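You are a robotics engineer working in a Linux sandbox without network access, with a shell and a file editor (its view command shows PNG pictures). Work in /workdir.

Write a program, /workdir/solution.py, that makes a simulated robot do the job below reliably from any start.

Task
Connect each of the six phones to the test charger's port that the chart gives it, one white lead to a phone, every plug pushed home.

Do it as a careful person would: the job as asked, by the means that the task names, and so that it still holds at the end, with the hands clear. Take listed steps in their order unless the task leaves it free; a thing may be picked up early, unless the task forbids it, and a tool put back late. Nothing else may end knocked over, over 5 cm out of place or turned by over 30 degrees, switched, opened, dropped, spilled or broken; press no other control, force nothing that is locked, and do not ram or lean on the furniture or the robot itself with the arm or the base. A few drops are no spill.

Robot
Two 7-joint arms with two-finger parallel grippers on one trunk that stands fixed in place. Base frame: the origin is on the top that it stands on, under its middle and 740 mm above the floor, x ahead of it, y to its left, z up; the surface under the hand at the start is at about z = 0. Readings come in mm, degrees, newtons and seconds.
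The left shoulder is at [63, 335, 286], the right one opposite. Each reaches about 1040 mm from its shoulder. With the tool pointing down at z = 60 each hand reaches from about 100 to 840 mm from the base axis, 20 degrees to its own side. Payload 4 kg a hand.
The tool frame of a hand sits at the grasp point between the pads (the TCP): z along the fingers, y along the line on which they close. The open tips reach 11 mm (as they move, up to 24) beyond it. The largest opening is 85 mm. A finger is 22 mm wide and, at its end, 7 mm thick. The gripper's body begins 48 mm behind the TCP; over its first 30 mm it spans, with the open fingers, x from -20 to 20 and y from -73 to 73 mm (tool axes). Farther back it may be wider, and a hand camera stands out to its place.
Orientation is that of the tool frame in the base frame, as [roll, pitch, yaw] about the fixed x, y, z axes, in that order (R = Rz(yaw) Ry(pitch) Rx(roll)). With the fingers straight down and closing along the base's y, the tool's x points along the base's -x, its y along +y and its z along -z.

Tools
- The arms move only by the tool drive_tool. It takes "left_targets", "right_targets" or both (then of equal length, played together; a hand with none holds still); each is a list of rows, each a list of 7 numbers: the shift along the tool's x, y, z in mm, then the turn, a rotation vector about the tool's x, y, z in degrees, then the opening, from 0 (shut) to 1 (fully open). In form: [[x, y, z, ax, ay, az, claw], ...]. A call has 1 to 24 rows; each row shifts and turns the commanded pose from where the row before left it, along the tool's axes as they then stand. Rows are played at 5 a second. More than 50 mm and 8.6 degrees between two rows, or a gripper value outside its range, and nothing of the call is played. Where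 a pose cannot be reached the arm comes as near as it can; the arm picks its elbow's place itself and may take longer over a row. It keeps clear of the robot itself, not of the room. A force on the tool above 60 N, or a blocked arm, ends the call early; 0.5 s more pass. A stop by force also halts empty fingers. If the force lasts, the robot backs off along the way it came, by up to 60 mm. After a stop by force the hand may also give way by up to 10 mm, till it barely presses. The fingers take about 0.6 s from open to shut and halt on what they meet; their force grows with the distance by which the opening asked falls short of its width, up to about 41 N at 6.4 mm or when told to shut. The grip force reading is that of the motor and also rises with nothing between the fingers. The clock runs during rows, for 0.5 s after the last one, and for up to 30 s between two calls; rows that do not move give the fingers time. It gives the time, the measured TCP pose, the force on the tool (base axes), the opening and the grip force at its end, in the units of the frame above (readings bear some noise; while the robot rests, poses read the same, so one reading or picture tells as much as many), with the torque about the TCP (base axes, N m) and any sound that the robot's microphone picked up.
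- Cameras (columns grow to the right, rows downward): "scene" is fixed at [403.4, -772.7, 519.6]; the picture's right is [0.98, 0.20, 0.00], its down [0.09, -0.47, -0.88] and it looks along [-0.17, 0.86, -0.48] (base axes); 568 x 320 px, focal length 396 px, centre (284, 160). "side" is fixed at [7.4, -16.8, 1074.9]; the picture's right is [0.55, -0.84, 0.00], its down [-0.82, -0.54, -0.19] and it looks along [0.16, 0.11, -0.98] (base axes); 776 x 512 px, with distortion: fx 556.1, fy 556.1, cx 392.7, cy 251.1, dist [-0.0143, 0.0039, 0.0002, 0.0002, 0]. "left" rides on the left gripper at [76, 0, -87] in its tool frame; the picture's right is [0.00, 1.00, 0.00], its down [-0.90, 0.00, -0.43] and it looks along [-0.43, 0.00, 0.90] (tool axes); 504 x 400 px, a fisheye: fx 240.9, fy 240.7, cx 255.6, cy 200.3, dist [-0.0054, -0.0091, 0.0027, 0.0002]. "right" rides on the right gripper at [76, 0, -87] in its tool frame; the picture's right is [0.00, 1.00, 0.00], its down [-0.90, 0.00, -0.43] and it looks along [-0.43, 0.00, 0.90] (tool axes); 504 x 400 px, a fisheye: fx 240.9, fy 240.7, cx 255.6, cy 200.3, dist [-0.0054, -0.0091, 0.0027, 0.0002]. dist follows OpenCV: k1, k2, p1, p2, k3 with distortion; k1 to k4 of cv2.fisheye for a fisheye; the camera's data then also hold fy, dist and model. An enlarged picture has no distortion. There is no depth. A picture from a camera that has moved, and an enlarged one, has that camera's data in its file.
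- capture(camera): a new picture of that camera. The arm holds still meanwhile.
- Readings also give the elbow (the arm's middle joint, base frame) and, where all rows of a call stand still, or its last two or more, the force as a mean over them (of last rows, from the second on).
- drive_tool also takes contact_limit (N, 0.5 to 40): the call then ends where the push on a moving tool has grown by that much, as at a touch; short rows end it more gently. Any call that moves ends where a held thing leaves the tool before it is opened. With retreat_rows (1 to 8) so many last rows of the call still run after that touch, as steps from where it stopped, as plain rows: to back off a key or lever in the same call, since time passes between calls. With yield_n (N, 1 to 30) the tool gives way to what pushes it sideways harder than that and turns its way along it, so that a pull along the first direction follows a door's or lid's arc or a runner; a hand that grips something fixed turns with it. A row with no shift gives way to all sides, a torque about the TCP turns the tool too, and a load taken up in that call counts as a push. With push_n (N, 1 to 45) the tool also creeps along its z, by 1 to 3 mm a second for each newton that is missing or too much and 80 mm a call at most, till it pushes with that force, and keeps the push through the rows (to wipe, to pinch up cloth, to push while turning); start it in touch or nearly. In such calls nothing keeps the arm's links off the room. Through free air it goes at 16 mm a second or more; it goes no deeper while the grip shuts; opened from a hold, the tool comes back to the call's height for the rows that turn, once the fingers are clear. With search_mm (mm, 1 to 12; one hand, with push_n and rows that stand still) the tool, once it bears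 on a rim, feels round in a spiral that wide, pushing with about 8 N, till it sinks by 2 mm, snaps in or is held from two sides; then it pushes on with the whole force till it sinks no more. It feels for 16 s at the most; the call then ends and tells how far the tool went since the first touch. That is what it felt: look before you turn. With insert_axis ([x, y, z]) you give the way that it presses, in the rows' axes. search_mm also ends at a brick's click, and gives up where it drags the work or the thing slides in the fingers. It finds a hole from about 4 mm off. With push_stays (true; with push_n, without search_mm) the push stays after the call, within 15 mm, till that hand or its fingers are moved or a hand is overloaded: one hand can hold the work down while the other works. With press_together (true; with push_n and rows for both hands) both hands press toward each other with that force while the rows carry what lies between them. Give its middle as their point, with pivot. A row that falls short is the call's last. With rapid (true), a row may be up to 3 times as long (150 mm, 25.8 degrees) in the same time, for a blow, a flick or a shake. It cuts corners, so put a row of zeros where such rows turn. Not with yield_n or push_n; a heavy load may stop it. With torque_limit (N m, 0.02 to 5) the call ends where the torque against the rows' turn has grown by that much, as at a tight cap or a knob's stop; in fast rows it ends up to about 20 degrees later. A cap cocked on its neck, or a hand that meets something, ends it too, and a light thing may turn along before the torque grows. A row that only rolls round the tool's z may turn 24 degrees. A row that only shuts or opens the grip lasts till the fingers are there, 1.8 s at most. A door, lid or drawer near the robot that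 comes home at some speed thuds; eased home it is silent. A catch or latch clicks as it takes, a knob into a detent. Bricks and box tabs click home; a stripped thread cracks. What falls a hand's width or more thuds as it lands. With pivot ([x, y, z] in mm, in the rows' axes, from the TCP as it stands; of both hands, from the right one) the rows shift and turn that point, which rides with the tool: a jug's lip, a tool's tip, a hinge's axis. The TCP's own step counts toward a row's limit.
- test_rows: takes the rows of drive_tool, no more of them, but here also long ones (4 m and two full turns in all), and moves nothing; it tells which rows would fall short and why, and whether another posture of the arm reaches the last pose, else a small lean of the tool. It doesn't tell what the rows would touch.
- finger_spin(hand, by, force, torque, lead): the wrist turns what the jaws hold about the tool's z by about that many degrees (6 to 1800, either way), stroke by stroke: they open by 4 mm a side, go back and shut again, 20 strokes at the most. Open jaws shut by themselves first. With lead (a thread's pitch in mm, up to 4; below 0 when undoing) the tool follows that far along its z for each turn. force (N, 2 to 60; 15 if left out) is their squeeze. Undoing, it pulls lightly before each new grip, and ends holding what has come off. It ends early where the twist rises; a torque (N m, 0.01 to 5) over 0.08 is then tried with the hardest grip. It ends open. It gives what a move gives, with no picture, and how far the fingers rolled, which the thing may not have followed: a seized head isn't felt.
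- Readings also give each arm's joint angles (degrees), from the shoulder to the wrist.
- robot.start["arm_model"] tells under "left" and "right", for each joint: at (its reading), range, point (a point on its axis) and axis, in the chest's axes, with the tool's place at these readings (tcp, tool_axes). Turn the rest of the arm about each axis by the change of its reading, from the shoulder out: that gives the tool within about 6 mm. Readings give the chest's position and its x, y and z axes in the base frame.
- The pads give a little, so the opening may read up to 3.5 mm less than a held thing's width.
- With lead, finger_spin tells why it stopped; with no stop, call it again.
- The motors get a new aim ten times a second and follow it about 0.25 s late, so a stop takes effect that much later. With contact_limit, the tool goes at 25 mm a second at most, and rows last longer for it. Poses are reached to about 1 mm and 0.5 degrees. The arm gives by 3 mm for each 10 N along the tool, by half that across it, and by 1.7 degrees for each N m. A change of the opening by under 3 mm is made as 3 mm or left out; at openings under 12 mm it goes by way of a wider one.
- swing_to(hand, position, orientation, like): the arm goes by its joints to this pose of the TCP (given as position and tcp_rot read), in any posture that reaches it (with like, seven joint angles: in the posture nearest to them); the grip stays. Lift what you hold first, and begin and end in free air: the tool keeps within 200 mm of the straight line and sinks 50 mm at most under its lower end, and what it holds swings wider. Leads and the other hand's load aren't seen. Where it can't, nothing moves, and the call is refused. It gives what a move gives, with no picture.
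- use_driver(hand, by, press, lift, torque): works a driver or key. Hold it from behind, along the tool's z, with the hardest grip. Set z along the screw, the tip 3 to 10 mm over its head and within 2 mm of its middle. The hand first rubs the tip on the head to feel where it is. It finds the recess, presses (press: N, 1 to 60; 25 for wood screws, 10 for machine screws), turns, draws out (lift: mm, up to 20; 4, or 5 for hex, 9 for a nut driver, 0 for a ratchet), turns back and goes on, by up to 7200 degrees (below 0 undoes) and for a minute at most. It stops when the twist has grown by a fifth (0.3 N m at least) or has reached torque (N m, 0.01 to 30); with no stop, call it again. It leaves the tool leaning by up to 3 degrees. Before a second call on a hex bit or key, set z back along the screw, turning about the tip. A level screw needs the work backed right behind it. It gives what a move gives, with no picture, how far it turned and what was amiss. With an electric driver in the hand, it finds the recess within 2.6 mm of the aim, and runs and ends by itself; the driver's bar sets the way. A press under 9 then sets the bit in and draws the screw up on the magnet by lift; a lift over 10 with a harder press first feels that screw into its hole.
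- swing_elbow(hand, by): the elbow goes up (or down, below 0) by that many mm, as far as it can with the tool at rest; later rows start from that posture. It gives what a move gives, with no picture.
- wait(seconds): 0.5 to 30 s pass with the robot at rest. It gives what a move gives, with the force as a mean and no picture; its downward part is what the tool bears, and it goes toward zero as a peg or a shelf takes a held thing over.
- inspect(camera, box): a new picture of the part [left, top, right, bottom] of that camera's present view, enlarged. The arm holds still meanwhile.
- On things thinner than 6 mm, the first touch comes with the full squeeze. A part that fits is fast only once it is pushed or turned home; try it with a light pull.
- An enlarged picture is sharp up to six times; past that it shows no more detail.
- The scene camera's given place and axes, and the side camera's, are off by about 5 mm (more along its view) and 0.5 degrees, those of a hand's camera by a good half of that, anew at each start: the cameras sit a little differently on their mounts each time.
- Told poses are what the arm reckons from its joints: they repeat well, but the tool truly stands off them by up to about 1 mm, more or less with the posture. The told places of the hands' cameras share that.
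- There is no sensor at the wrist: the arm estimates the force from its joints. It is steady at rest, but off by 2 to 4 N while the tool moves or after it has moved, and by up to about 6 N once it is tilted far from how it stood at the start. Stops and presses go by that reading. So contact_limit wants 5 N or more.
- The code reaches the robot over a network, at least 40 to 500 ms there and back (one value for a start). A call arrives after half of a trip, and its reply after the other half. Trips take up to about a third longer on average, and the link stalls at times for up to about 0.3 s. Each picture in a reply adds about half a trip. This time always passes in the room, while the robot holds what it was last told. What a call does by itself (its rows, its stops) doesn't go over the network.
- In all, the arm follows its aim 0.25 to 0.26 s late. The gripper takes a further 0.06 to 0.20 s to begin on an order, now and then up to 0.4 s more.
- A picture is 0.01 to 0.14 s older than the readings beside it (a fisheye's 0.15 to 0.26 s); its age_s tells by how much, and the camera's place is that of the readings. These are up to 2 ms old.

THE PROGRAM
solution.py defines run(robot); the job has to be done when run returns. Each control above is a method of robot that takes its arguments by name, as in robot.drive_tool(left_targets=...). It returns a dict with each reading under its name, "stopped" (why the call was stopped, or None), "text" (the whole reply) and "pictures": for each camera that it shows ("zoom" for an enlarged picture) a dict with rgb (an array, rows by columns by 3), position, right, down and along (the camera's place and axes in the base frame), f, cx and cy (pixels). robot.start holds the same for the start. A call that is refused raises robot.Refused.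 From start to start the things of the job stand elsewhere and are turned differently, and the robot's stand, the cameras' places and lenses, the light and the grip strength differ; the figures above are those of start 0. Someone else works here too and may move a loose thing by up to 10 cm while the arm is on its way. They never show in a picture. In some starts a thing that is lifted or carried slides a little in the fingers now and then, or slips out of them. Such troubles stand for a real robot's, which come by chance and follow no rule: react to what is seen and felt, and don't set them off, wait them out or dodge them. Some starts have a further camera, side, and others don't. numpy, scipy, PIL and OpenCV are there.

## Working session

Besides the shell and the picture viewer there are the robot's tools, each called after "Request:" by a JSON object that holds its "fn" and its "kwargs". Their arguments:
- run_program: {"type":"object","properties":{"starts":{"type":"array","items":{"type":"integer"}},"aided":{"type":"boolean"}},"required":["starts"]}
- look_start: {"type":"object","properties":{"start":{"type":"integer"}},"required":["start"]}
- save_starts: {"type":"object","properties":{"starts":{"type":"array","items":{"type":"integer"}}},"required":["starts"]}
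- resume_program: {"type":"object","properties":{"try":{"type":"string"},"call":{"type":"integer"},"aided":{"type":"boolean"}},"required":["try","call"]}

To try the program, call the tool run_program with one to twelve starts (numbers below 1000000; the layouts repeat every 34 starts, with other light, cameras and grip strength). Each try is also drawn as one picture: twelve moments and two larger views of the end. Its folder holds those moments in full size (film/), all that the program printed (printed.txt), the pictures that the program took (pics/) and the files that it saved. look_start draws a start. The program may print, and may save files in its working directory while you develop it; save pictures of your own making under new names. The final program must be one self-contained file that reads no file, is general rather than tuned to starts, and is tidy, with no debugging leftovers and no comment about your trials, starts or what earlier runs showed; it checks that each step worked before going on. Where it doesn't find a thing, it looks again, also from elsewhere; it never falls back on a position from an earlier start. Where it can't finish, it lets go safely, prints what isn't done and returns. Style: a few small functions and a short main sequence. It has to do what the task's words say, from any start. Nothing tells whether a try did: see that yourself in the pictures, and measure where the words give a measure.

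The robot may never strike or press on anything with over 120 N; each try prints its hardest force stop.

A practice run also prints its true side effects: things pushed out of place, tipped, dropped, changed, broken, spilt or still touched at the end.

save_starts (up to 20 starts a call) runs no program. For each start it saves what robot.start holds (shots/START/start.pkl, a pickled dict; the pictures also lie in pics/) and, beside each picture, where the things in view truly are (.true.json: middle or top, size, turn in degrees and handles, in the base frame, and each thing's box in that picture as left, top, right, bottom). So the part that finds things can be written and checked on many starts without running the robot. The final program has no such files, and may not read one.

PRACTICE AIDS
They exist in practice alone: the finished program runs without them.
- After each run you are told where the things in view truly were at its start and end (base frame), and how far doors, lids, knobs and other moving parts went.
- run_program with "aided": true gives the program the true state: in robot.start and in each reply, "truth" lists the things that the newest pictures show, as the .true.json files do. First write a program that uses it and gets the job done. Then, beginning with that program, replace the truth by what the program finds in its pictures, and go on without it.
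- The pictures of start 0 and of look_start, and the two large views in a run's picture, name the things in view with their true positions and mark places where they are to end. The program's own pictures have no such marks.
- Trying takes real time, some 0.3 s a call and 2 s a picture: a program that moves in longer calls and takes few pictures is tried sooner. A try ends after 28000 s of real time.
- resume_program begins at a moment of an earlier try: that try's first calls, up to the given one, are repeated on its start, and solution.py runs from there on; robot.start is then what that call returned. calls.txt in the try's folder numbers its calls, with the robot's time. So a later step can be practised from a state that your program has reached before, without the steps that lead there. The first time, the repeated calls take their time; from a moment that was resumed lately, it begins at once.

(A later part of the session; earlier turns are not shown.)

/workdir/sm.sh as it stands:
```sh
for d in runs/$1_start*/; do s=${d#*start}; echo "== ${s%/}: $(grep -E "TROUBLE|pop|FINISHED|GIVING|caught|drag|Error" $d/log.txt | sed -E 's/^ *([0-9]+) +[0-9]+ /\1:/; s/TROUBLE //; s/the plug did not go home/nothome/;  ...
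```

```bash
cd /workdir && bash sm.sh 047 14; echo; tail -40 runs/047_start215/log.txt; echo; cat runs/047_start215/printed.txt | tail -30
```

```text
== 181181: 627:caught [351.1 -59.1 127.5] [0.80 -1.20 -3.3]|636:FIN (2 2 2 2 2 2) 0|
== 204: 226:drag|646:FIN (2 2 2 2 2 2) 0|
== 205: 610:FIN (2 2 2 2 2 2) 0|
== 206: 215:3 take_lead it no longer lies there|555:drag|575:5 take_lead it no longer lies there|610:drag|721:FIN (2 2 2 2 2 2) 0|
== 207: 113:1 plug_charger nothome|269:drag|593:5 take_lead the fingers did not get the plug|691:FIN (2 2 2 2 2 2) 0|
== 208: 189:caught low [373.7 159.0 92.0] [1.00 0.40 -0.30]|486:caught low [370.7 -7.3 113.9] [0.20 -1.40 -1.50]|598:FIN (2 2 2 2 2 2) 0|
== 209: 116:2 take_lead stopped in row 4 (right hand): the held thing left the|244:drag|266:drag|676:caught [328.1 -22.7 138.9] [0.30 -1.50 -2.5]|685:FIN (2 2 2 2 2 2) 0|
== 210: 602:FIN (2 2 2 2 2 2) 0|
== 211: 198:2 plug_charger nothome|620:FIN (2 2 2 2 2 2) 0|
== 215: 137:drag|156:drag|178:2 take_lead the fingers did not get the plug|199:drag|268:2 pass_second_plug the left arm has no way to [235. 329. 212.]|274:2 pass_second_plug the left arm has no way to [235. 330. 212.]|280:2 pass_second_plug the left arm has no way to [235. 330. 212.]|285:2 put_down stopped in row 2 (right hand): the arm was blocked (for|287:GIVING UP stopped in row 2 (right hand): the arm was blocked (fore|290:FIN (2 1 0 0 0 0) 0|
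== 217: 139:2 take_lead stopped in row 5 (left hand): the held thing left the |366:3 take_lead it no longer lies there|666:FIN (2 2 2 2 2 2) 0|
== 223: 310:3 take_lead stopped in row 7 (right hand): the held thing left the|556:drag|596:drag|637:drag|673:drag|782:FIN (2 2 2 2 2 2) 0|

244   760 held 22.61 0.63 4.41 1.25
246   763 held 24.52 -0.64 4.89 1.21
250   767 close [0.11 0.53 0.00] 2.76
253   771 touch [-0.78 0.10 -7.0]
254   773 pushed 14 [0.07 -0.62 -5.1] [0.90 -0.60 13.7]
255   774   ! drive_tool  heard: snap
255   774 pushed 20 [0.18 -0.01 -0.44] [-0.90 0.90 13.5]
256   776 pushed 26 [0.27 -0.01 -0.35] [-2.2 -0.50 25.4]
257   778 pushed 5 [-1.10 0.13 -0.01] [0.60 0.70 3.8]
261   791 --- 2 pass_second_plug
262   791   REFUSED swing_to it found no way there; nothing moved [-16.6 22.8 6.3 81.2 -0.50 80.6 24.2] [87.4 -30.7 53.0 135.9 26.5 66.2 129.8] [235.2 329.4 211.6]
263   796   REFUSED swing_to it found no way there; nothing moved [35.2 -5.1 30.1 109.5 13.8 73.2 77.5] [87.4 -30.7 53.0 135.9 26.5 66.2 129.8] [235.2 329.4 211.6]
264   798   REFUSED swing_to it found no way there; nothing moved [58.1 -19.1 40.3 123.9 20.7 69.3 105.0] [87.4 -30.7 53.0 135.9 26.5 66.2 129.8] [235.2 329.4 211.6]
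265   800   REFUSED swing_to it found no way there; nothing moved [71.0 -26.6 46.9 131.0 24.7 67.9 118.8] [87.4 -30.7 53.0 135.9 26.5 66.2 129.8] [235.2 329.4 211.6]
266   803   REFUSED swing_to it found no way there; nothing moved [82.9 -43.4 37.3 128.8 25.5 56.9 105.5] [99.1 -39.7 52.6 135.9 31.9 73.6 115.9] [235.2 329.4 211.6]
267   805   REFUSED swing_to it found no way there; nothing moved [92.9 -38.1 29.8 120.7 33.3 62.6 112.5] [105.9 -45.5 51.0 135.9 34.4 79.0 107.3] [235.2 329.4 211.6]
268   809   REFUSED swing_to it found no way there; nothing moved [103.3 -37.9 28.3 106.7 43.9 101.5 129.3] [91.6 -33.7 53.2 135.9 28.5 68.5 125.0] [235.2 329.4 211.6]
269   811   REFUSED swing_to it found no way there; nothing moved [95.3 -36.8 40.6 122.4 36.8 84.7 128.9] [91.6 -33.7 53.2 135.9 28.5 68.5 125.0] [235.2 329.4 211.6]
268   811 TROUBLE 2 pass_second_plug the left arm has no way to [235. 329. 212.]
269   813 --- 2 pass_second_plug
271   816   REFUSED swing_to it found no way there; nothing moved [87.4 -45.5 46.8 119.4 37.3 73.2 133.3] [82.7 -27.7 52.3 135.9 24.2 64.1 134.8] [235.2 329.5 211.6]
272   819   REFUSED swing_to it found no way there; nothing moved [87.2 -34.2 46.7 117.8 40.4 47.9 119.2] [87.3 -30.7 53.0 135.9 26.5 66.2 129.9] [235.2 329.5 211.6]
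273   822   REFUSED swing_to it found no way there; nothing moved [93.5 -33.3 33.9 115.5 40.0 57.1 120.0] [105.9 -45.5 51.0 135.9 34.4 79.0 107.3] [235.2 329.5 211.6]
274   826   REFUSED swing_to it found no way there; nothing moved [103.1 -35.4 30.1 104.1 46.9 98.4 133.0] [91.5 -33.7 53.2 135.9 28.5 68.5 125.1] [235.2 329.5 211.6]
275   828   REFUSED swing_to it found no way there; nothing moved [94.7 -35.8 41.1 121.2 38.2 82.9 130.6] [91.5 -33.7 53.2 135.9 28.5 68.5 125.1] [235.2 329.5 211.6]
274   828 TROUBLE 2 pass_second_plug the left arm has no way to [235. 330. 212.]
275   830 --- 2 pass_second_plug
277   832   REFUSED swing_to it found no way there; nothing moved [87.2 -45.0 47.0 118.6 37.8 72.6 134.3] [82.7 -27.7 52.3 135.9 24.2 64.1 134.8] [235.2 329.5 211.6]
278   836   REFUSED swing_to it found no way there; nothing moved [87.4 -34.0 47.1 117.1 40.3 47.7 120.0] [87.3 -30.7 53.0 135.9 26.5 66.2 129.9] [235.2 329.5 211.6]
279   838   REFUSED swing_to it found no way there; nothing moved [93.8 -33.2 34.2 115.1 40.0 57.2 120.4] [105.9 -45.5 51.0 135.9 34.4 79.0 107.3] [235.2 329.5 211.6]
280   842   REFUSED swing_to it found no way there; nothing moved [103.4 -35.3 30.2 104.2 47.1 98.5 133.1] [91.5 -33.7 53.2 135.9 28.5 68.5 125.1] [235.2 329.5 211.6]
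281   844   REFUSED swing_to it found no way there; nothing moved [94.9 -35.6 41.4 121.1 38.1 83.0 130.8] [91.5 -33.7 53.2 135.9 28.5 68.5 125.1] [235.2 329.5 211.6]
280   844 TROUBLE 2 pass_second_plug the left arm has no way to [235. 330. 212.]
281   847 --- 2 put_down
285   860   ! drive_tool stopped in row 2 (right hand): the arm was blocked (forearm on something outside); the commanded pose is now the measured one
285   860 TROUBLE 2 put_down stopped in row 2 (right hand): the arm was blocked (forearm on something outside); the commanded pose is now the measured one
287   863   ! drive_tool stopped in row 2 (right hand): the arm was blocked (forearm on something outside); the commanded pose is now the measured one
287   863 GIVING UP stopped in row 2 (right hand): the arm was blocked (forearm on something outside); the commanded pose is now the measured one
290   875 FINISHED (2 1 0 0 0 0) 0
290   875 END real 1423.34
```

```bash
cd /workdir; wc -l src/*
```

```text
   28 src/10_head.py
   55 src/15_pose.py
  265 src/20_view.py
  196 src/30_arm.py
  173 src/40_robot.py
  660 src/50_job.py
 1377 total
```

```bash
cd /workdir && cat src/50_job.py | sed -n 1,340p
```

```text
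# ---------------------------------------------------------------- finding the way about

def calibrate(arm):
    """Corrects the place of a hand's camera, by a look at its open fingers."""
    error, fit = camera_error(arm.look([136, 140, 376, 380]), arm.tool)
    note("calibrate", arm.side, error, fit)
    if fit > 3:
        arm.mount = shift(*error) @ arm.mount


def survey(bench):
    """Finds the phones, the charger, and which phone the chart gives each port."""
    bench.left.park()
    right, y = bench.right, 100
    for other in (100, 0, 200, 250, 50):
        right.go(pose(330, y, 300, 180, -42))
        view = right.look()
        phones, phones_fit, colours = find_phones(view)
        chart_fit, chart = find_chart(view, phones)
        note("survey", phones, phones_fit, chart_fit)
        middle = min(phones[1], 250)
        if abs(middle - y) < 60 and phones_fit > 1.3 and chart_fit > 0.6:
            right.go(pose(330, y, 300, 180, -22))
            bench.phones, bench.pairs = phones, pair_up(chart, colours)
            bench.charger = find_charger(right.look(), phones - [100, 0, 0])
            if bench.charger is not None:
                return
        y = middle if abs(middle - y) >= 60 else other
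    raise Trouble("the phones, the chart and the charger were not all found")


def alike(plug, other, distance, angle):
    return np.linalg.norm(plug[:2] - other[:2]) < distance and abs((plug[2] - other[2] + 180) % 360 - 180) < angle


def lying(bench, view, reach, thing=PLUG):
    """The plugs, or the pieces of cord, on the table near the middle of a view."""
    x, y = view.position[:2]
    return find_lying(view, thing, (max(x - reach, 20), min(x + reach, bench.phones[0] + 30)), (y - reach, y + reach))


def misses(bench, plug):
    return sum(alike(plug, missed, 30, 40) for missed in bench.missed)


def looks(bench):
    """Views of the table, one after another; the first three show nearly all of it."""
    left, right, y = bench.left, bench.right, bench.phones[1]
    for arm, spot in [(left, pose(280, y + 190, 260, 0)), (right, pose(230, min(y + 190, 260), 220, 90)),
                      (right, pose(230, y - 190, 220, -90)), (right, pose(260, min(y, 200), 260, 0)),
                      (right, pose(330, -150, 260, -90, 10)), (left, pose(300, y + 130, 260, -90, -25))]:
        arm.other.park()
        arm.go(spot)
        arm.set_claw(1)
        yield arm.look()


# ---------------------------------------------------------------- taking a lead from the table

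# A style of grip: what speaks against it, how far ahead of the plug's middle it lies, how the hand is turned.
Style = namedtuple("Style", "penalty side ahead flip tilt skew", defaults=(0, 0, 0))
LIFTING = [Style(0, RIGHT, 14), Style(250, LEFT, -12), Style(250, LEFT, -12, 180)]
REGAINING = [Style(0, LEFT, -12, flip) for flip in (0, 180)]
DRAGGING = [Style(900 + 3 * abs(tilt) + 2 * abs(skew), side, 0, flip, tilt, skew)
            for side in (LEFT, RIGHT) for flip, tilt, skew in grid([0, 180], [0, 20, -20, 35, -35], [0, 35, -35])]


def twins(plugs):
    """The leads that lie folded in a U: pairs of plugs side by side, first the left one as their tips point."""
    return [(plug, other) for plug in plugs for other in plugs
            if alike(np.r_[plug[:2] - 42 * turn("Z", plug[2])[:2, 1], plug[2]], other, 8, 12)]


def leg(plug):
    """Points from a folded lead's plug back to its bend."""
    return plug[:2] - np.arange(-20, 186, 5)[:, None] * turn("Z", plug[2])[:2, 0]


def penalty(bench, plug, plugs):
    """What speaks against taking a lead by this plug now.

    Leads on the left and near the charger come first, since finished cords will arch over them; a stray one there
    may even lie on a port, or round one.  A lead whose bend lies across another lead would carry that one along.
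    And a finished cord bows to the left, away from the free sockets, if the phone gets the left plug of the two.
    """
    def crossed(points):
        return np.exp(-(cdist(points, others).min(initial=np.inf) / 10) ** 2)

    pairs = twins(plugs)
    own = next((pair for pair in pairs if any(plug is end for end in pair)), [plug])
    x, y, _ = np.mean(own, 0) - bench.charger
    cost = 1500 * misses(bench, plug) - 5 * x - 4000 * (y > 0)
    if len(own) == 1:
        return cost + 700 - 1500 * (leg(plug)[:, 0].max() > bench.charger[0] - 80)
    others = np.reshape([leg(end) for pair in pairs if pair is not own for end in pair], (-1, 2))
    bend = np.linspace(leg(own[0])[-6:], leg(own[1])[-6:], 9).reshape(-1, 2)
    return cost + 3000 * crossed(bend) + 700 * crossed(leg(plug)) + 150 * (plug is own[1])


def way_up(plug, style):
    """The grip on a lying plug and the way up from it, by the lane; a lead that is lifted comes clear of the table."""
    grip = (shift(*plug[:2]) @ pose(0, 0, 0, plug[2] + 180) @ shift(-style.ahead)
            @ turn("ZY", style.flip + style.skew, style.tilt) @ shift(11 * np.sign(style.tilt), 0, -24.3))
    if style in REGAINING:
        return [grip, above(grip, 100), above(grip, 140)]
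    x, y = np.clip([LANE, SHOULDER[style.side][1] * 0.4 + 115] - grip[:2, 3], -120, 120)
    ways = [(x, y / 3, 180), (x, y, 380 if style in LIFTING else 260)]
    return [grip, above(grip, 100), *(within_reach(style.side, shift(*way) @ grip) for way in ways)]


def down_and_up(plug, style):
    path = way_up(plug, style)
    return path[:0:-1] + path


def cheapest(bench, plugs, penalties, styles, tightest=680):
    """The plug and the style with the lowest penalties, counting also how little room they leave the arm.

    Unless told otherwise, no way is taken that is so tight as to put the hand right among the finished cords.
    """
    planners = {side: arm.planner(alone=True) for side, arm in bench.arms.items()}
    ways = [(cost + style.penalty + 400 * (style.side == LEFT and plug[1] < -200), plug, style)
            for plug, cost in zip(plugs, penalties) for style in styles]
    best, lowest = None, np.inf
    for cost, plug, style in sorted(ways, key=lambda way: way[0]):
        if cost < lowest:
            cramped = min(planners[style.side].starts(down_and_up(plug, style))[1], default=np.inf)
            if cramped < min(lowest - cost, tightest):
                best, lowest = (plug, style), cost + cramped
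    return best


def back_out(arm, place, style, why):
    """Takes the open hand up from the table the way it came, and fails."""
    arm.set_claw(AJAR)
    arm.drive(above(arm.tool, 20), *way_up(place, style)[1:])
    raise Trouble(why)


def hover(arm, place, style, thing=PLUG):
    """Brings the open fingers over a thing on the table; returns a close view, and where the thing lies in it."""
    arm.bench.missed.append(place)
    grip, *lift = way_up(place, style)
    arm.other.park()
    arm.set_claw(AJAR)
    arm.go(*down_and_up(place, style))
    arm.drive(*lift[-2::-1], above(grip, 60))
    view = arm.look()
    seen, fit = fit_lying(view, thing, place, [14, 14, 24], [7, 7, 6])
    note("pick", place, [seen], fit, tuple(style), run_up(view, seen, style.ahead))
    if fit < thing.enough - 0.05 or not arm.can_drive(*way_up(seen, style)[:2]):
        back_out(arm, place, style, "it no longer lies there")
    return view, seen


def pick(arm, place, style):
    """Takes a plug from the table and lifts its lead, or else drags it to where it can be lifted.

    The fingers land where the table is bare, and slide up to the plug.
    """
    view, plug = hover(arm, place, style)
    grip, *lift = way_up(plug, style)
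    landing = grip
    if style in LIFTING:
        arm.claw, landing = 0.26, shift(*run_up(view, plug, style.ahead)) @ grip
    arm.drive(above(landing, 15))
    if not arm.drive(landing, grip, stride=8, contact_limit=15, may_stop=True):
        arm.set_claw(0)
    note("closed", arm.side, arm.read("opening"), arm.read("contact_force"))
    if not arm.holds:
        back_out(arm, place, style, "the fingers did not get the plug")
    arm.bench.missed.pop()
    if style in DRAGGING or style in LIFTING and not arm.across:
        return drag(arm, plug, 50)
    arm.grip = np.linalg.solve(grip, shift(*plug[:2], 4) @ turn("ZYZ", plug[2], 90, 180))
    arm.drive(*lift, stride=25)


def drag(arm, place, least, lift=8):
    """Lifts what the fingers hold a bit, draws it some way over the table to where it can be taken, and lets go."""
    def path(way):
        return [above(arm.tool, lift), above(shift(*way) @ arm.tool, 8), above(shift(*way) @ arm.tool, 1)]

    bench = arm.bench
    ways = [way for way in grid(range(-150, 151, 50), range(-150, 151, 50), [0])
            if np.linalg.norm(way) >= least and place[0] + way[0] < bench.charger[0] - 70
            and bench.within_cord(place + way, 270) and arm.can_drive(*path(way), above(path(way)[-1], 100))]
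    best = cheapest(bench, [place + way for way in ways], [np.linalg.norm(way) / 4 for way in ways],
                    REGAINING if 1 in bench.plugged else LIFTING)
    note("drag", best, lift)
    if not best or not arm.across:
        bench.missed.append(best[0] if best else place)
    if best:
        arm.drive(*path(best[0] - place), stride=20, contact_limit=12, may_stop=True)
    arm.set_claw(AJAR)
    arm.drive(above(arm.tool, 100))


def spread(bench, views, plugs, tries):
    """Pulls a lead aside by the topmost strand of its cord, to part plugs that lie too close to be seen or taken."""
    cords = [cord for view in views for cord in lying(bench, view, 300, CORD)]
    penalties = [500 * misses(bench, cord) + 600 * (sum(alike(cord, other, 15, 20) for other in cords) == 1)
                 + 2 * sum(abs(np.linalg.norm(cord[:2] - plug[:2]) - 140) for plug in plugs) for cord in cords]
    best = cheapest(bench, cords, penalties, DRAGGING)
    if not best:
        raise Trouble("no lead was found within reach")
    arm = bench.arms[best[1].side]
    _, cord = hover(arm, *best, CORD)
    for height in (21, 14, 7, 0):
        arm.set_claw(0.22)
        arm.drive(above(way_up(cord, best[1])[0], height), stride=15, contact_limit=20, may_stop=True)
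        arm.set_claw(0)
        note("closed on cord", height, arm.read("opening"))
        if arm.read("opening") > 0.8:  # a cord is soft, and may be held although the fingers seem to be shut
            break
    drag(arm, cord, 120, 220 if tries % 2 and arm.can_drive(above(arm.tool, 220)) else 8)


def take_lead(bench, port, tries):
    """Leaves a lead hanging from a hand by one plug, or at least lays one out better."""
    views, plugs, best = [], [], None
    for view in looks(bench):
        views.append(view)
        plugs += [new for new in lying(bench, view, 300) if not any(alike(new, old, 12, 25) for old in plugs)]
        if len(views) >= 3:
            best = cheapest(bench, plugs, [penalty(bench, plug, plugs) for plug in plugs], LIFTING + DRAGGING)
        if best and not misses(bench, best[0]):
            break
    note("plugs", len(views), [plug.round() for plug in plugs])
    bench.lying = plugs
    if not best or misses(bench, best[0]) and tries % 2 == 0:
        return spread(bench, views, best[:1] if best else [], tries)
    pick(bench.arms[best[1].side], *best)


def regain_second_plug(bench, port, tries):
    """The left hand picks up a lead's second plug, which has fallen to the table; or a hand drags it into the open."""
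    left, spot = bench.left, catch_spot(bench, port)[:3, 3]
    bench.right.park()
    left.set_claw(1)
    left.go(pose(LANE, spot[1] + (0, 80, -80)[tries % 3], 300, 0))
    plugs = [plug for plug in lying(bench, left.look(), 250)
             if bench.within_cord(plug, 350) and not any(alike(plug, old, 15, 25) for old in bench.lying)]
    note("regain", plugs)
    penalties = [1000 * misses(bench, plug) + np.linalg.norm(plug[:2] - spot[:2]) for plug in plugs]
    best = cheapest(bench, plugs, penalties, REGAINING + DRAGGING, tightest=np.inf)
    if not best:
        raise Trouble("the second plug was not found within reach")
    pick(bench.arms[best[1].side], *best)


def put_down(bench, port=None, tries=0):
    """Lays what the hands hold on the table, drawing it out along the lane."""
    for arm in (bench.right, bench.left):
        if arm.holds:
            if not arm.other.holds:
                arm.other.park()
            x, y, z = arm.tool[:3, 3]
            over = shift(LANE - 30 - x) @ arm.tool
            downs = [shift(0, slant * (z - height) * np.sign(100 - y), height - z) @ over
                     for height, slant in grid([50, 100, 150], [0.7, 0.3])]
            arm.drive(*next(([over, down] for down in downs if arm.can_drive(over, down)), []), stride=25)
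            arm.let_go(70)


# ---------------------------------------------------------------- from hand to hand

ACROSS = shift(14, 0, 17) @ turn("YZ", -90, 180)  # a plug in the right hand, which holds it across its front
BEHIND = 23  # how far behind a plug's middle the left hand takes it
SEATED = 12  # how high a plug's middle stands over its socket when it is home
FINGERS = [196, 160, 316, 280]  # the part of a hand camera's picture that shows what lies between the fingers
GIVING = pose(LANE, 160, 455, 90, 60) @ shift(-14, 0, -20)  # where the right hand offers a lead's first plug
FIRST_SIDE, SECOND_SIDE = (1, -1, 0), (-1, 1, 0)  # where the left hand best has its camera as it takes each plug


def seated(socket, yaw):
    """The pose in which the left hand has a plug home in a socket."""
    return socket @ pose(0, 0, SEATED + BEHIND, yaw)


def catch_spot(bench, port):
    """Where a lead's second plug hangs to be caught, and waits while the first is plugged in."""
    return shift(LANE, min(bench.phone(port)[1, 3], bench.port(port)[1, 3]) - 40, 125) @ pose(0, 0, 0, 0)


def catching(plug):
    """The right hand's pose on a hanging plug; it comes from the right."""
    return plug @ turn("Z", 90) @ np.linalg.inv(ACROSS)


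def hanging(bench, port, yaw, offsets=(0, 0, 0)):
    """The left hand's pose in which its lead hangs down to be caught, if its lower plug hangs off by so much."""
    return within_reach(LEFT, catch_spot(bench, port) @ turn("Z", -yaw) @ shift(*np.subtract([40, 0, -345], offsets)))


def overlap(hand, plug):
    """How far a hand's fingertips reach beyond a plug's middle, toward its tip."""
    return (grid([-11, 11], [-14, 14], [24], [1]) @ np.linalg.solve(plug, hand).T)[:, 2].max()


def askew(arm):
    """Whether the left hand holds its plug too badly to push it home."""
    x, _, depth = arm.grip[:3, 3]
    return abs(x) > 4.5 or depth > BEHIND + 5 or abs(arm.grip[0, 2]) > 0.18 or abs(arm.read("opening") - WIDE) > 0.9


def find_between(arm, frame):
    """The offsets from a frame of the plug between a hand's fingers, as both hands' cameras show it."""
    views = [hand.look(FINGERS) for hand in arm.bench.arms.values()]
    offsets, fit = locate_plug(views, frame, (11, 1.5, 12, 2, 40, 0 if arm.across else 90), arm.twist)
    note("held by", arm.side, arm.read("opening"), offsets, fit)
    return offsets if fit > 0.42 else [0, 0, 0, 0, 0, arm.twist]


def take_over(bench, side, *then):
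    """The left hand takes the right hand's plug from behind, across its width; the cord slips between its fingers."""
    def approach(offsets):
        lean = np.clip(offsets[4], -8, 9)  # there is no room for the arm and its camera to follow more
        hand = facing(moved(frame, [*offsets[:4], lean, offsets[5]]), side) @ shift(z=-BEHIND)
        hand = hand @ shift(z=min(2 - overlap(hand, frame), 0))
        path = [hand @ shift(x, 0, z) for x, z in ((25, -70), (25, -20), (12, -6), (0, 0))]
        left.go(path[0], hand, *then)
        return path

    left, right, frame = bench.left, bench.right, bench.right.tool @ ACROSS
    left.set_claw(AJAR)
    approach([0, 0, 0, 0, 0, right.twist])
    offsets = find_between(right, frame)
    left.drive(*approach(offsets)[1:], stride=20)
    left.grasp()
    plug = np.linalg.solve(left.tool, moved(frame, offsets))
    left.grip = shift(plug[0, 3], 0, plug[2, 3]) @ turn("Y", np.degrees(np.arcsin(plug[0, 2])))
    right.set_claw(AJAR)


def pass_first_plug(bench, port, tries):
    if not np.allclose(bench.right.tool, GIVING, atol=10):
        bench.left.park()
```

```bash
cd /workdir && cat src/50_job.py | sed -n 340,660p
```

```text
        bench.left.park()
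        bench.right.go(GIVING, GIVING @ shift(z=-90))
    take_over(bench, FIRST_SIDE)
    bench.right.let_go(90)


def pass_second_plug(bench, port, tries):
    home = seated(bench.port(port), 180)
    take_over(bench, SECOND_SIDE, above(home, 70), home, within_reach(LEFT, above(home, 200)))
    bench.right.let_go(180)


def pass_back(bench, port, tries):
    """The right hand takes the left hand's plug crosswise, so that it can hand it over straight."""
    left, right, tethered = bench.left, bench.right, bench.plugged[port]
    if right.holds:
        left.go(shift(-60, 0, 60) @ seated(bench.phone(port), 0), near=ANY)
        left.go(hanging(bench, port, 0), near=ANY)
        right.let_go(180)
    level = catching(catch_spot(bench, port)) if tethered else pose(LANE, 140, 360, 90, 60)
    if abs(left.grip[0, 2]) > 0.9:  # picked up from the table
        take, side = above(level, 0 if tethered else 40) @ turn("Z", -90), (0, 0, 1)
    else:
        take, side = level, SECOND_SIDE if tethered else FIRST_SIDE
    plug = facing(take @ ACROSS @ turn("Z", 90), side)
    hold = plug @ np.linalg.inv(left.grip)
    if not tethered:
        right.park()
    left.go(hold, hold @ shift(z=-70), near=ANY if tethered else 0)
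    right.set_claw(AJAR)
    right.go(take @ shift(z=-110), take, *[level] * tethered)
    right.drive(take @ shift(z=-60))
    seen = moved(plug, find_between(left, plug))
    take = shift(*seen[:3, 3] - plug[:3, 3]) @ take @ shift(-np.clip(overlap(hold, seen) + 1, 0, 14))
    right.drive(take @ shift(z=-40), take, stride=20)
    right.grasp()
    left.let_go(70)
    if tethered:
        left.drive(above(left.tool, 60))
        right.drive(level)


def draw_clear(arm):
    """Lifts a hanging lead well up and away from the finished cords, in case that it is hooked on one."""
    ways = [within_reach(LEFT, shift(x, y, z) @ arm.tool) for z, x, y in grid([160, 110, 60], [-70, -30], [0, 100])]
    arm.drive(*next(([way] for way in ways if arm.can_drive(way)), []), stride=5, contact_limit=7, may_stop=True)


def sight_hanging(bench, port, hand, again=False):
    """Hangs the lead from the left hand before the right one; returns how its lower plug lies off the catch spot."""
    left, right, spot = bench.left, bench.right, catch_spot(bench, port)
    home, grip = seated(bench.phone(port), 0), catching(spot)
    viewpoints = [grip @ shift(45, 60, -60), grip @ shift(10, 0, -55)]
    if again:
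        right.drive(right.tool @ shift(z=-60))
    else:
        right.go(pose(LANE + 60, min(spot[1, 3], 160) - 200, 260, 90, 90), *viewpoints, grip, grip @ shift(z=-180))
    left.go(hand, shift(-60, 0, 60) @ home, above(home, 30), home, near=ANY if again else 90)
    right.claw, views = 1, []
    for viewpoint, settling in zip(viewpoints, (4, 0.5)):
        right.drive(viewpoint)
        bench.call("wait", seconds=settling)
        views.append(right.look([156, 120, 356, 320]))
    offsets, fit = locate_plug(views, spot, (22, 35, 18, 15, 15, 90), count=20000, held=False)
    if fit < 0.6 or abs(offsets[3:5]).max() > 14:
        offsets, fit = locate_plug(views, spot, (45, 55, 50, 60, 60, 90), count=500000, held=False)
    note("hanging at", offsets, fit)
    if fit < 0.58:
        right.drive(right.tool @ shift(z=-60))
        draw_clear(left)
        raise Trouble("the hanging plug was not seen")
    return offsets


def catch_second_plug(bench, port, tries):
    """The right hand takes the hanging plug across its thickness; the left hand untwists and centres it for that."""
    right, spot, yaw = bench.right, catch_spot(bench, port), (0, 60, -60)[tries % 3]
    offsets = sight_hanging(bench, port, hanging(bench, port, yaw))
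    if abs(offsets[5]) > 35 or np.linalg.norm(offsets[:3]) > 40:
        untwisted = np.clip((yaw + offsets[5] + 90) % 180 - 90, -70, 70)
        hand = hanging(bench, port, untwisted, turn("Z", yaw)[:3, :3] @ offsets[:3])
        offsets = sight_hanging(bench, port, hand, again=True)
    upright = catching(moved(spot, [*offsets[:3], 0, 0, 0]))
    grip = catching(moved(spot, [*offsets[:3], *np.clip(offsets[3:5], [-35, -45], [0, 45]), 0]))
    if not right.can_drive(grip @ shift(z=-45), grip, upright):
        grip = upright
    right.claw = AJAR
    right.drive(grip @ shift(z=-45), grip, stride=20)
    right.grasp()
    right.drive(upright)


# ---------------------------------------------------------------- plugging in

SIGHT = [214, 178, 298, 262]  # the part of the left camera's picture that shows a held plug and its socket
CLEAR = 290  # a height of the hand at which its fingers are over the finished cords


def touch(arm, home):
    """Lowers the plug till it bears on something; returns how high over home the hand then is."""
    arm.drive(above(home, TIP - 6), contact_limit=6, may_stop=True)
    return arm.tool[2, 3] - home[2, 3]


def sweep(arm, start, end):
    """Pushes a stray plug off a port with the tip of the held one, between two poses that would put that home."""
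    arm.drive(above(start, TIP + 15), above(start, TIP + 4), above(end, TIP + 4), contact_limit=6, may_stop=True)
    arm.drive(above(arm.tool, 15))


def aim(arm, socket, yaw):
    """The pose that puts the held plug home: from a look at both, a touch beside the socket, and a close look."""
    def home(x=0, y=0):
        return socket @ pose(x, y, SEATED, yaw) @ np.linalg.inv(arm.grip)

    def measure(longer):
        arm.grip = find_held(view, tool, shift(z=longer) @ arm.grip)
        if askew(arm):
            raise Trouble("the plug sits askew in the fingers")

    arm.drive(above(seated(socket, yaw), 30))
    view, tool = arm.look(SIGHT), arm.tool
    seen, fit = find_socket(view, socket, 12)
    note("socket", seen[:3, 3], fit)
    socket, span = (seen, 4) if fit > 0.6 else (socket, 12)
    measure(0)
    if fit <= 0.6 and socket[2, 3] < PHONE_TOP:
        for y in (0, -15):
            sweep(arm, home(-45, y), home(6, y))
    arm.drive(above(home(y=-15), TIP + 8))
    measure(touch(arm, home(y=-15)) - TIP)
    arm.drive(above(arm.tool, 2))
    arm.drive(above(home(y=12), TIP + 2), stride=10, contact_limit=10, may_stop=True)  # brushes cords aside
    arm.drive(above(home(), TIP + 2) @ shift(-4.5), stride=10)
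    socket, fit = find_socket(arm.look(SIGHT), socket, span)
    note("close", socket[:3, 3] - seen[:3, 3], fit)
    if fit <= 0.6:
        raise Trouble("the socket was not seen")
    return home()


def push(arm, home, force):
    """Pushes the held plug down for a moment; returns how deep its tip then is."""
    arm.drive(*[above(home, arm.tool[2, 3] - home[2, 3])] * 4, push_n=force, may_stop=True)
    note("pushed", force, (np.linalg.inv(home) @ arm.tool)[:3, 3], arm.read("contact_force"))
    return TIP - (arm.tool[2, 3] - home[2, 3])


def push_home(arm, home):
    """Sets the plug on its socket and pushes ever harder, as long as its tip is in the mouth, till it is right down."""
    def snapped():
        return arm.bench.sounds.count("snap") > snaps

    snaps = arm.bench.sounds.count("snap")
    home = shift(y=(SHOULDER[arm.side][1] - home[1, 3]) / 700) @ home  # an outstretched arm strays outward as it sinks
    arm.drive(above(home, TIP + 2), stride=10)
    arm.drive(above(home, TIP + 2))
    touch(arm, home)
    note("touch", (np.linalg.inv(home) @ arm.tool)[:3, 3])
    for force in range(14, 45, 6):
        on_rim = push(arm, home, force) < 1.2 and force > 14 and push(arm, home, 5) < 2  # it may slip in when eased
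        if snapped() or on_rim or np.linalg.norm(arm.tool[:2, 3] - home[:2, 3]) > 3:
            break
    if not snapped():
        push(arm, home, 5)
    if not snapped():
        raise Trouble("the plug did not go home")
    for force in range(max(force + 6, 26), 45, 6):  # it snaps a little before it is right down
        if push(arm, above(arm.tool, home[2, 3] - arm.tool[2, 3]), force) > TIP - 1.2:
            break
    push(arm, arm.tool, 5)


def rise(arm, home, claw):
    """Opens the fingers and takes them gently up from a plug; returns whether its cord caught on them.

    A cord that is wedged in a finger's joints comes free at a narrower or at a wider opening.
    """
    for tries, opening in enumerate((claw, 0.22, 0.65, 0.22, 0.85, AJAR)):
        arm.set_claw(opening)
        if not arm.drive(above(home, 50), stride=2.2, contact_limit=5, may_stop=True):
            break
        note("caught low", arm.tool[:3, 3], arm.read("contact_force"))
        arm.drive(above(arm.tool, -3))
    return tries > 0


def release(arm, home):
    """Lets go of a plug; one that has been tugged at meanwhile is taken again and pushed down once more."""
    claw = AJAR
    for _ in range(2):
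        if not rise(arm, home, claw):
            return
        claw, arm.claw = arm.claw, AJAR
        arm.drive(above(home, 2), stride=5, contact_limit=10, may_stop=True)
        if arm.tool[2, 3] < home[2, 3] + 7:
            arm.set_claw(0)
            note("retaken", arm.read("opening"), arm.read("contact_force"))
            for force in (26, 5):
                push(arm, arm.tool, force)
    rise(arm, home, claw)


def withdraw(arm, home):
    """Takes the open hand up over the finished cords; if one catches on it, the hand tries another way."""
    for back, twist in ((0, 0), (90, 45), (50, 45), (90, 0), (50, 0)):
        low = shift(-back, -back, 50) @ home @ turn("Z", twist)
        path = [above(home, 50), low, within_reach(LEFT, above(low, CLEAR - low[2, 3]))]
        if not back or arm.can_drive(*path):
            arm.drive(path[0])
            if not arm.drive(*path[1:], stride=3, contact_limit=6, may_stop=True):
                return
            note("caught", arm.tool[:3, 3], arm.read("contact_force"))
    raise Trouble("the cord has caught on the left hand")


def plug_in(bench, port, socket, yaw):
    """Pushes the left hand's plug home, and lets go of it."""
    left = bench.left
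    try:
        home = aim(left, socket, yaw)
        push_home(left, home)
    except Trouble:
        left.drive(above(left.tool, 25))
        raise
    bench.plugged[port] += 1
    release(left, home)
    withdraw(left, home)


def plug_phone(bench, port, tries):
    bench.left.drive(shift(-60, 0, 60) @ seated(bench.phone(port), 0))
    plug_in(bench, port, bench.phone(port), 0)


def plug_charger(bench, port, tries):
    left = bench.left
    left.drive(above(seated(bench.port(port), 180), 70))
    charger = find_charger(left.look(), bench.charger)
    if charger is not None and not alike(charger, bench.charger, 10, 4):
        bench.charger = charger
        left.drive(above(seated(bench.port(port), 180), 70))
    plug_in(bench, port, bench.port(port), 180)
    overview(bench)


# ---------------------------------------------------------------- the job

def next_step(bench, port, history):
    """The step that follows from what the hands hold; another way is taken after three failures in a row."""
    def stuck(step):
        return history[-3:] == [step] * 3

    left, right, plugged = bench.left.holds, bench.right.holds, bench.plugged[port]
    if left:
        step = plug_charger if plugged else plug_phone if right else catch_second_plug
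        if stuck(pass_back) or stuck(step) and history.count(step) > 5:
            return put_down
        return pass_back if askew(bench.left) or stuck(step) else step
    if right:
        step = pass_second_plug if plugged else pass_first_plug
        return put_down if stuck(step) else step
    return regain_second_plug if plugged else take_lead


def recover(bench):
    """After a failed step: opens the empty hands, and backs them off the table and the other hand."""
    bench.call("wait", seconds=1)
    for arm in (bench.left, bench.right):
        if not arm.holds:
            arm.set_claw(AJAR)
            if min(arm.tool[2, 3], np.linalg.norm(arm.tool[:3, 3] - arm.other.tool[:3, 3])) < 60:
                arm.let_go(70)


def connect(bench, port):
    history = []
    while bench.plugged[port] < 2:
        if len(history) == 40:
            raise Trouble("too many steps failed")
        step, pops = next_step(bench, port, history), bench.sounds.count("pop")
        note("---", port + 1, step.__name__)
        try:
            step(bench, port, history.count(step))
        except (Trouble, bench.robot.Refused) as trouble:
            print(f"Port {port + 1}: {trouble}")
            note("TROUBLE", port + 1, step.__name__, trouble)
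            recover(bench)
        if bench.sounds.count("pop") > pops and bench.plugged[port]:
            print(f"Port {port + 1}: a plug came out again, most likely the one that went in last")
            note("TROUBLE", port + 1, "popped")
            bench.sounds.remove("pop")
            bench.plugged[port] -= 1
        history.append(step)


def clear(bench):
    """Puts down what the hands still hold, and takes them away."""
    for step in (lambda: put_down(bench), bench.left.park, bench.right.park):
        with suppress(Trouble, bench.robot.Refused):
            step()


def run(robot):
    bench = Bench(robot)
    try:
        calibrate(bench.left)
        calibrate(bench.right)
        survey(bench)
        note(save_state(bench, 0))
        for port in sorted(range(6), key=lambda port: -catch_spot(bench, port)[1, 3]):
            connect(bench, port)
    except (Trouble, robot.Refused) as trouble:
        print(f"Giving up: {trouble}")
        note("GIVING UP", trouble)
    clear(bench)
    unfinished = [port + 1 for port in range(6) if bench.plugged[port] < 2]
    print(f"Not connected: ports {unfinished}" if unfinished else "All twelve plugs snapped home.")
    if "pop" in bench.sounds:
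        print("A plug was heard to come out again, and has not been put back.")
    note("FINISHED", bench.plugged, bench.sounds.count("pop"))
```

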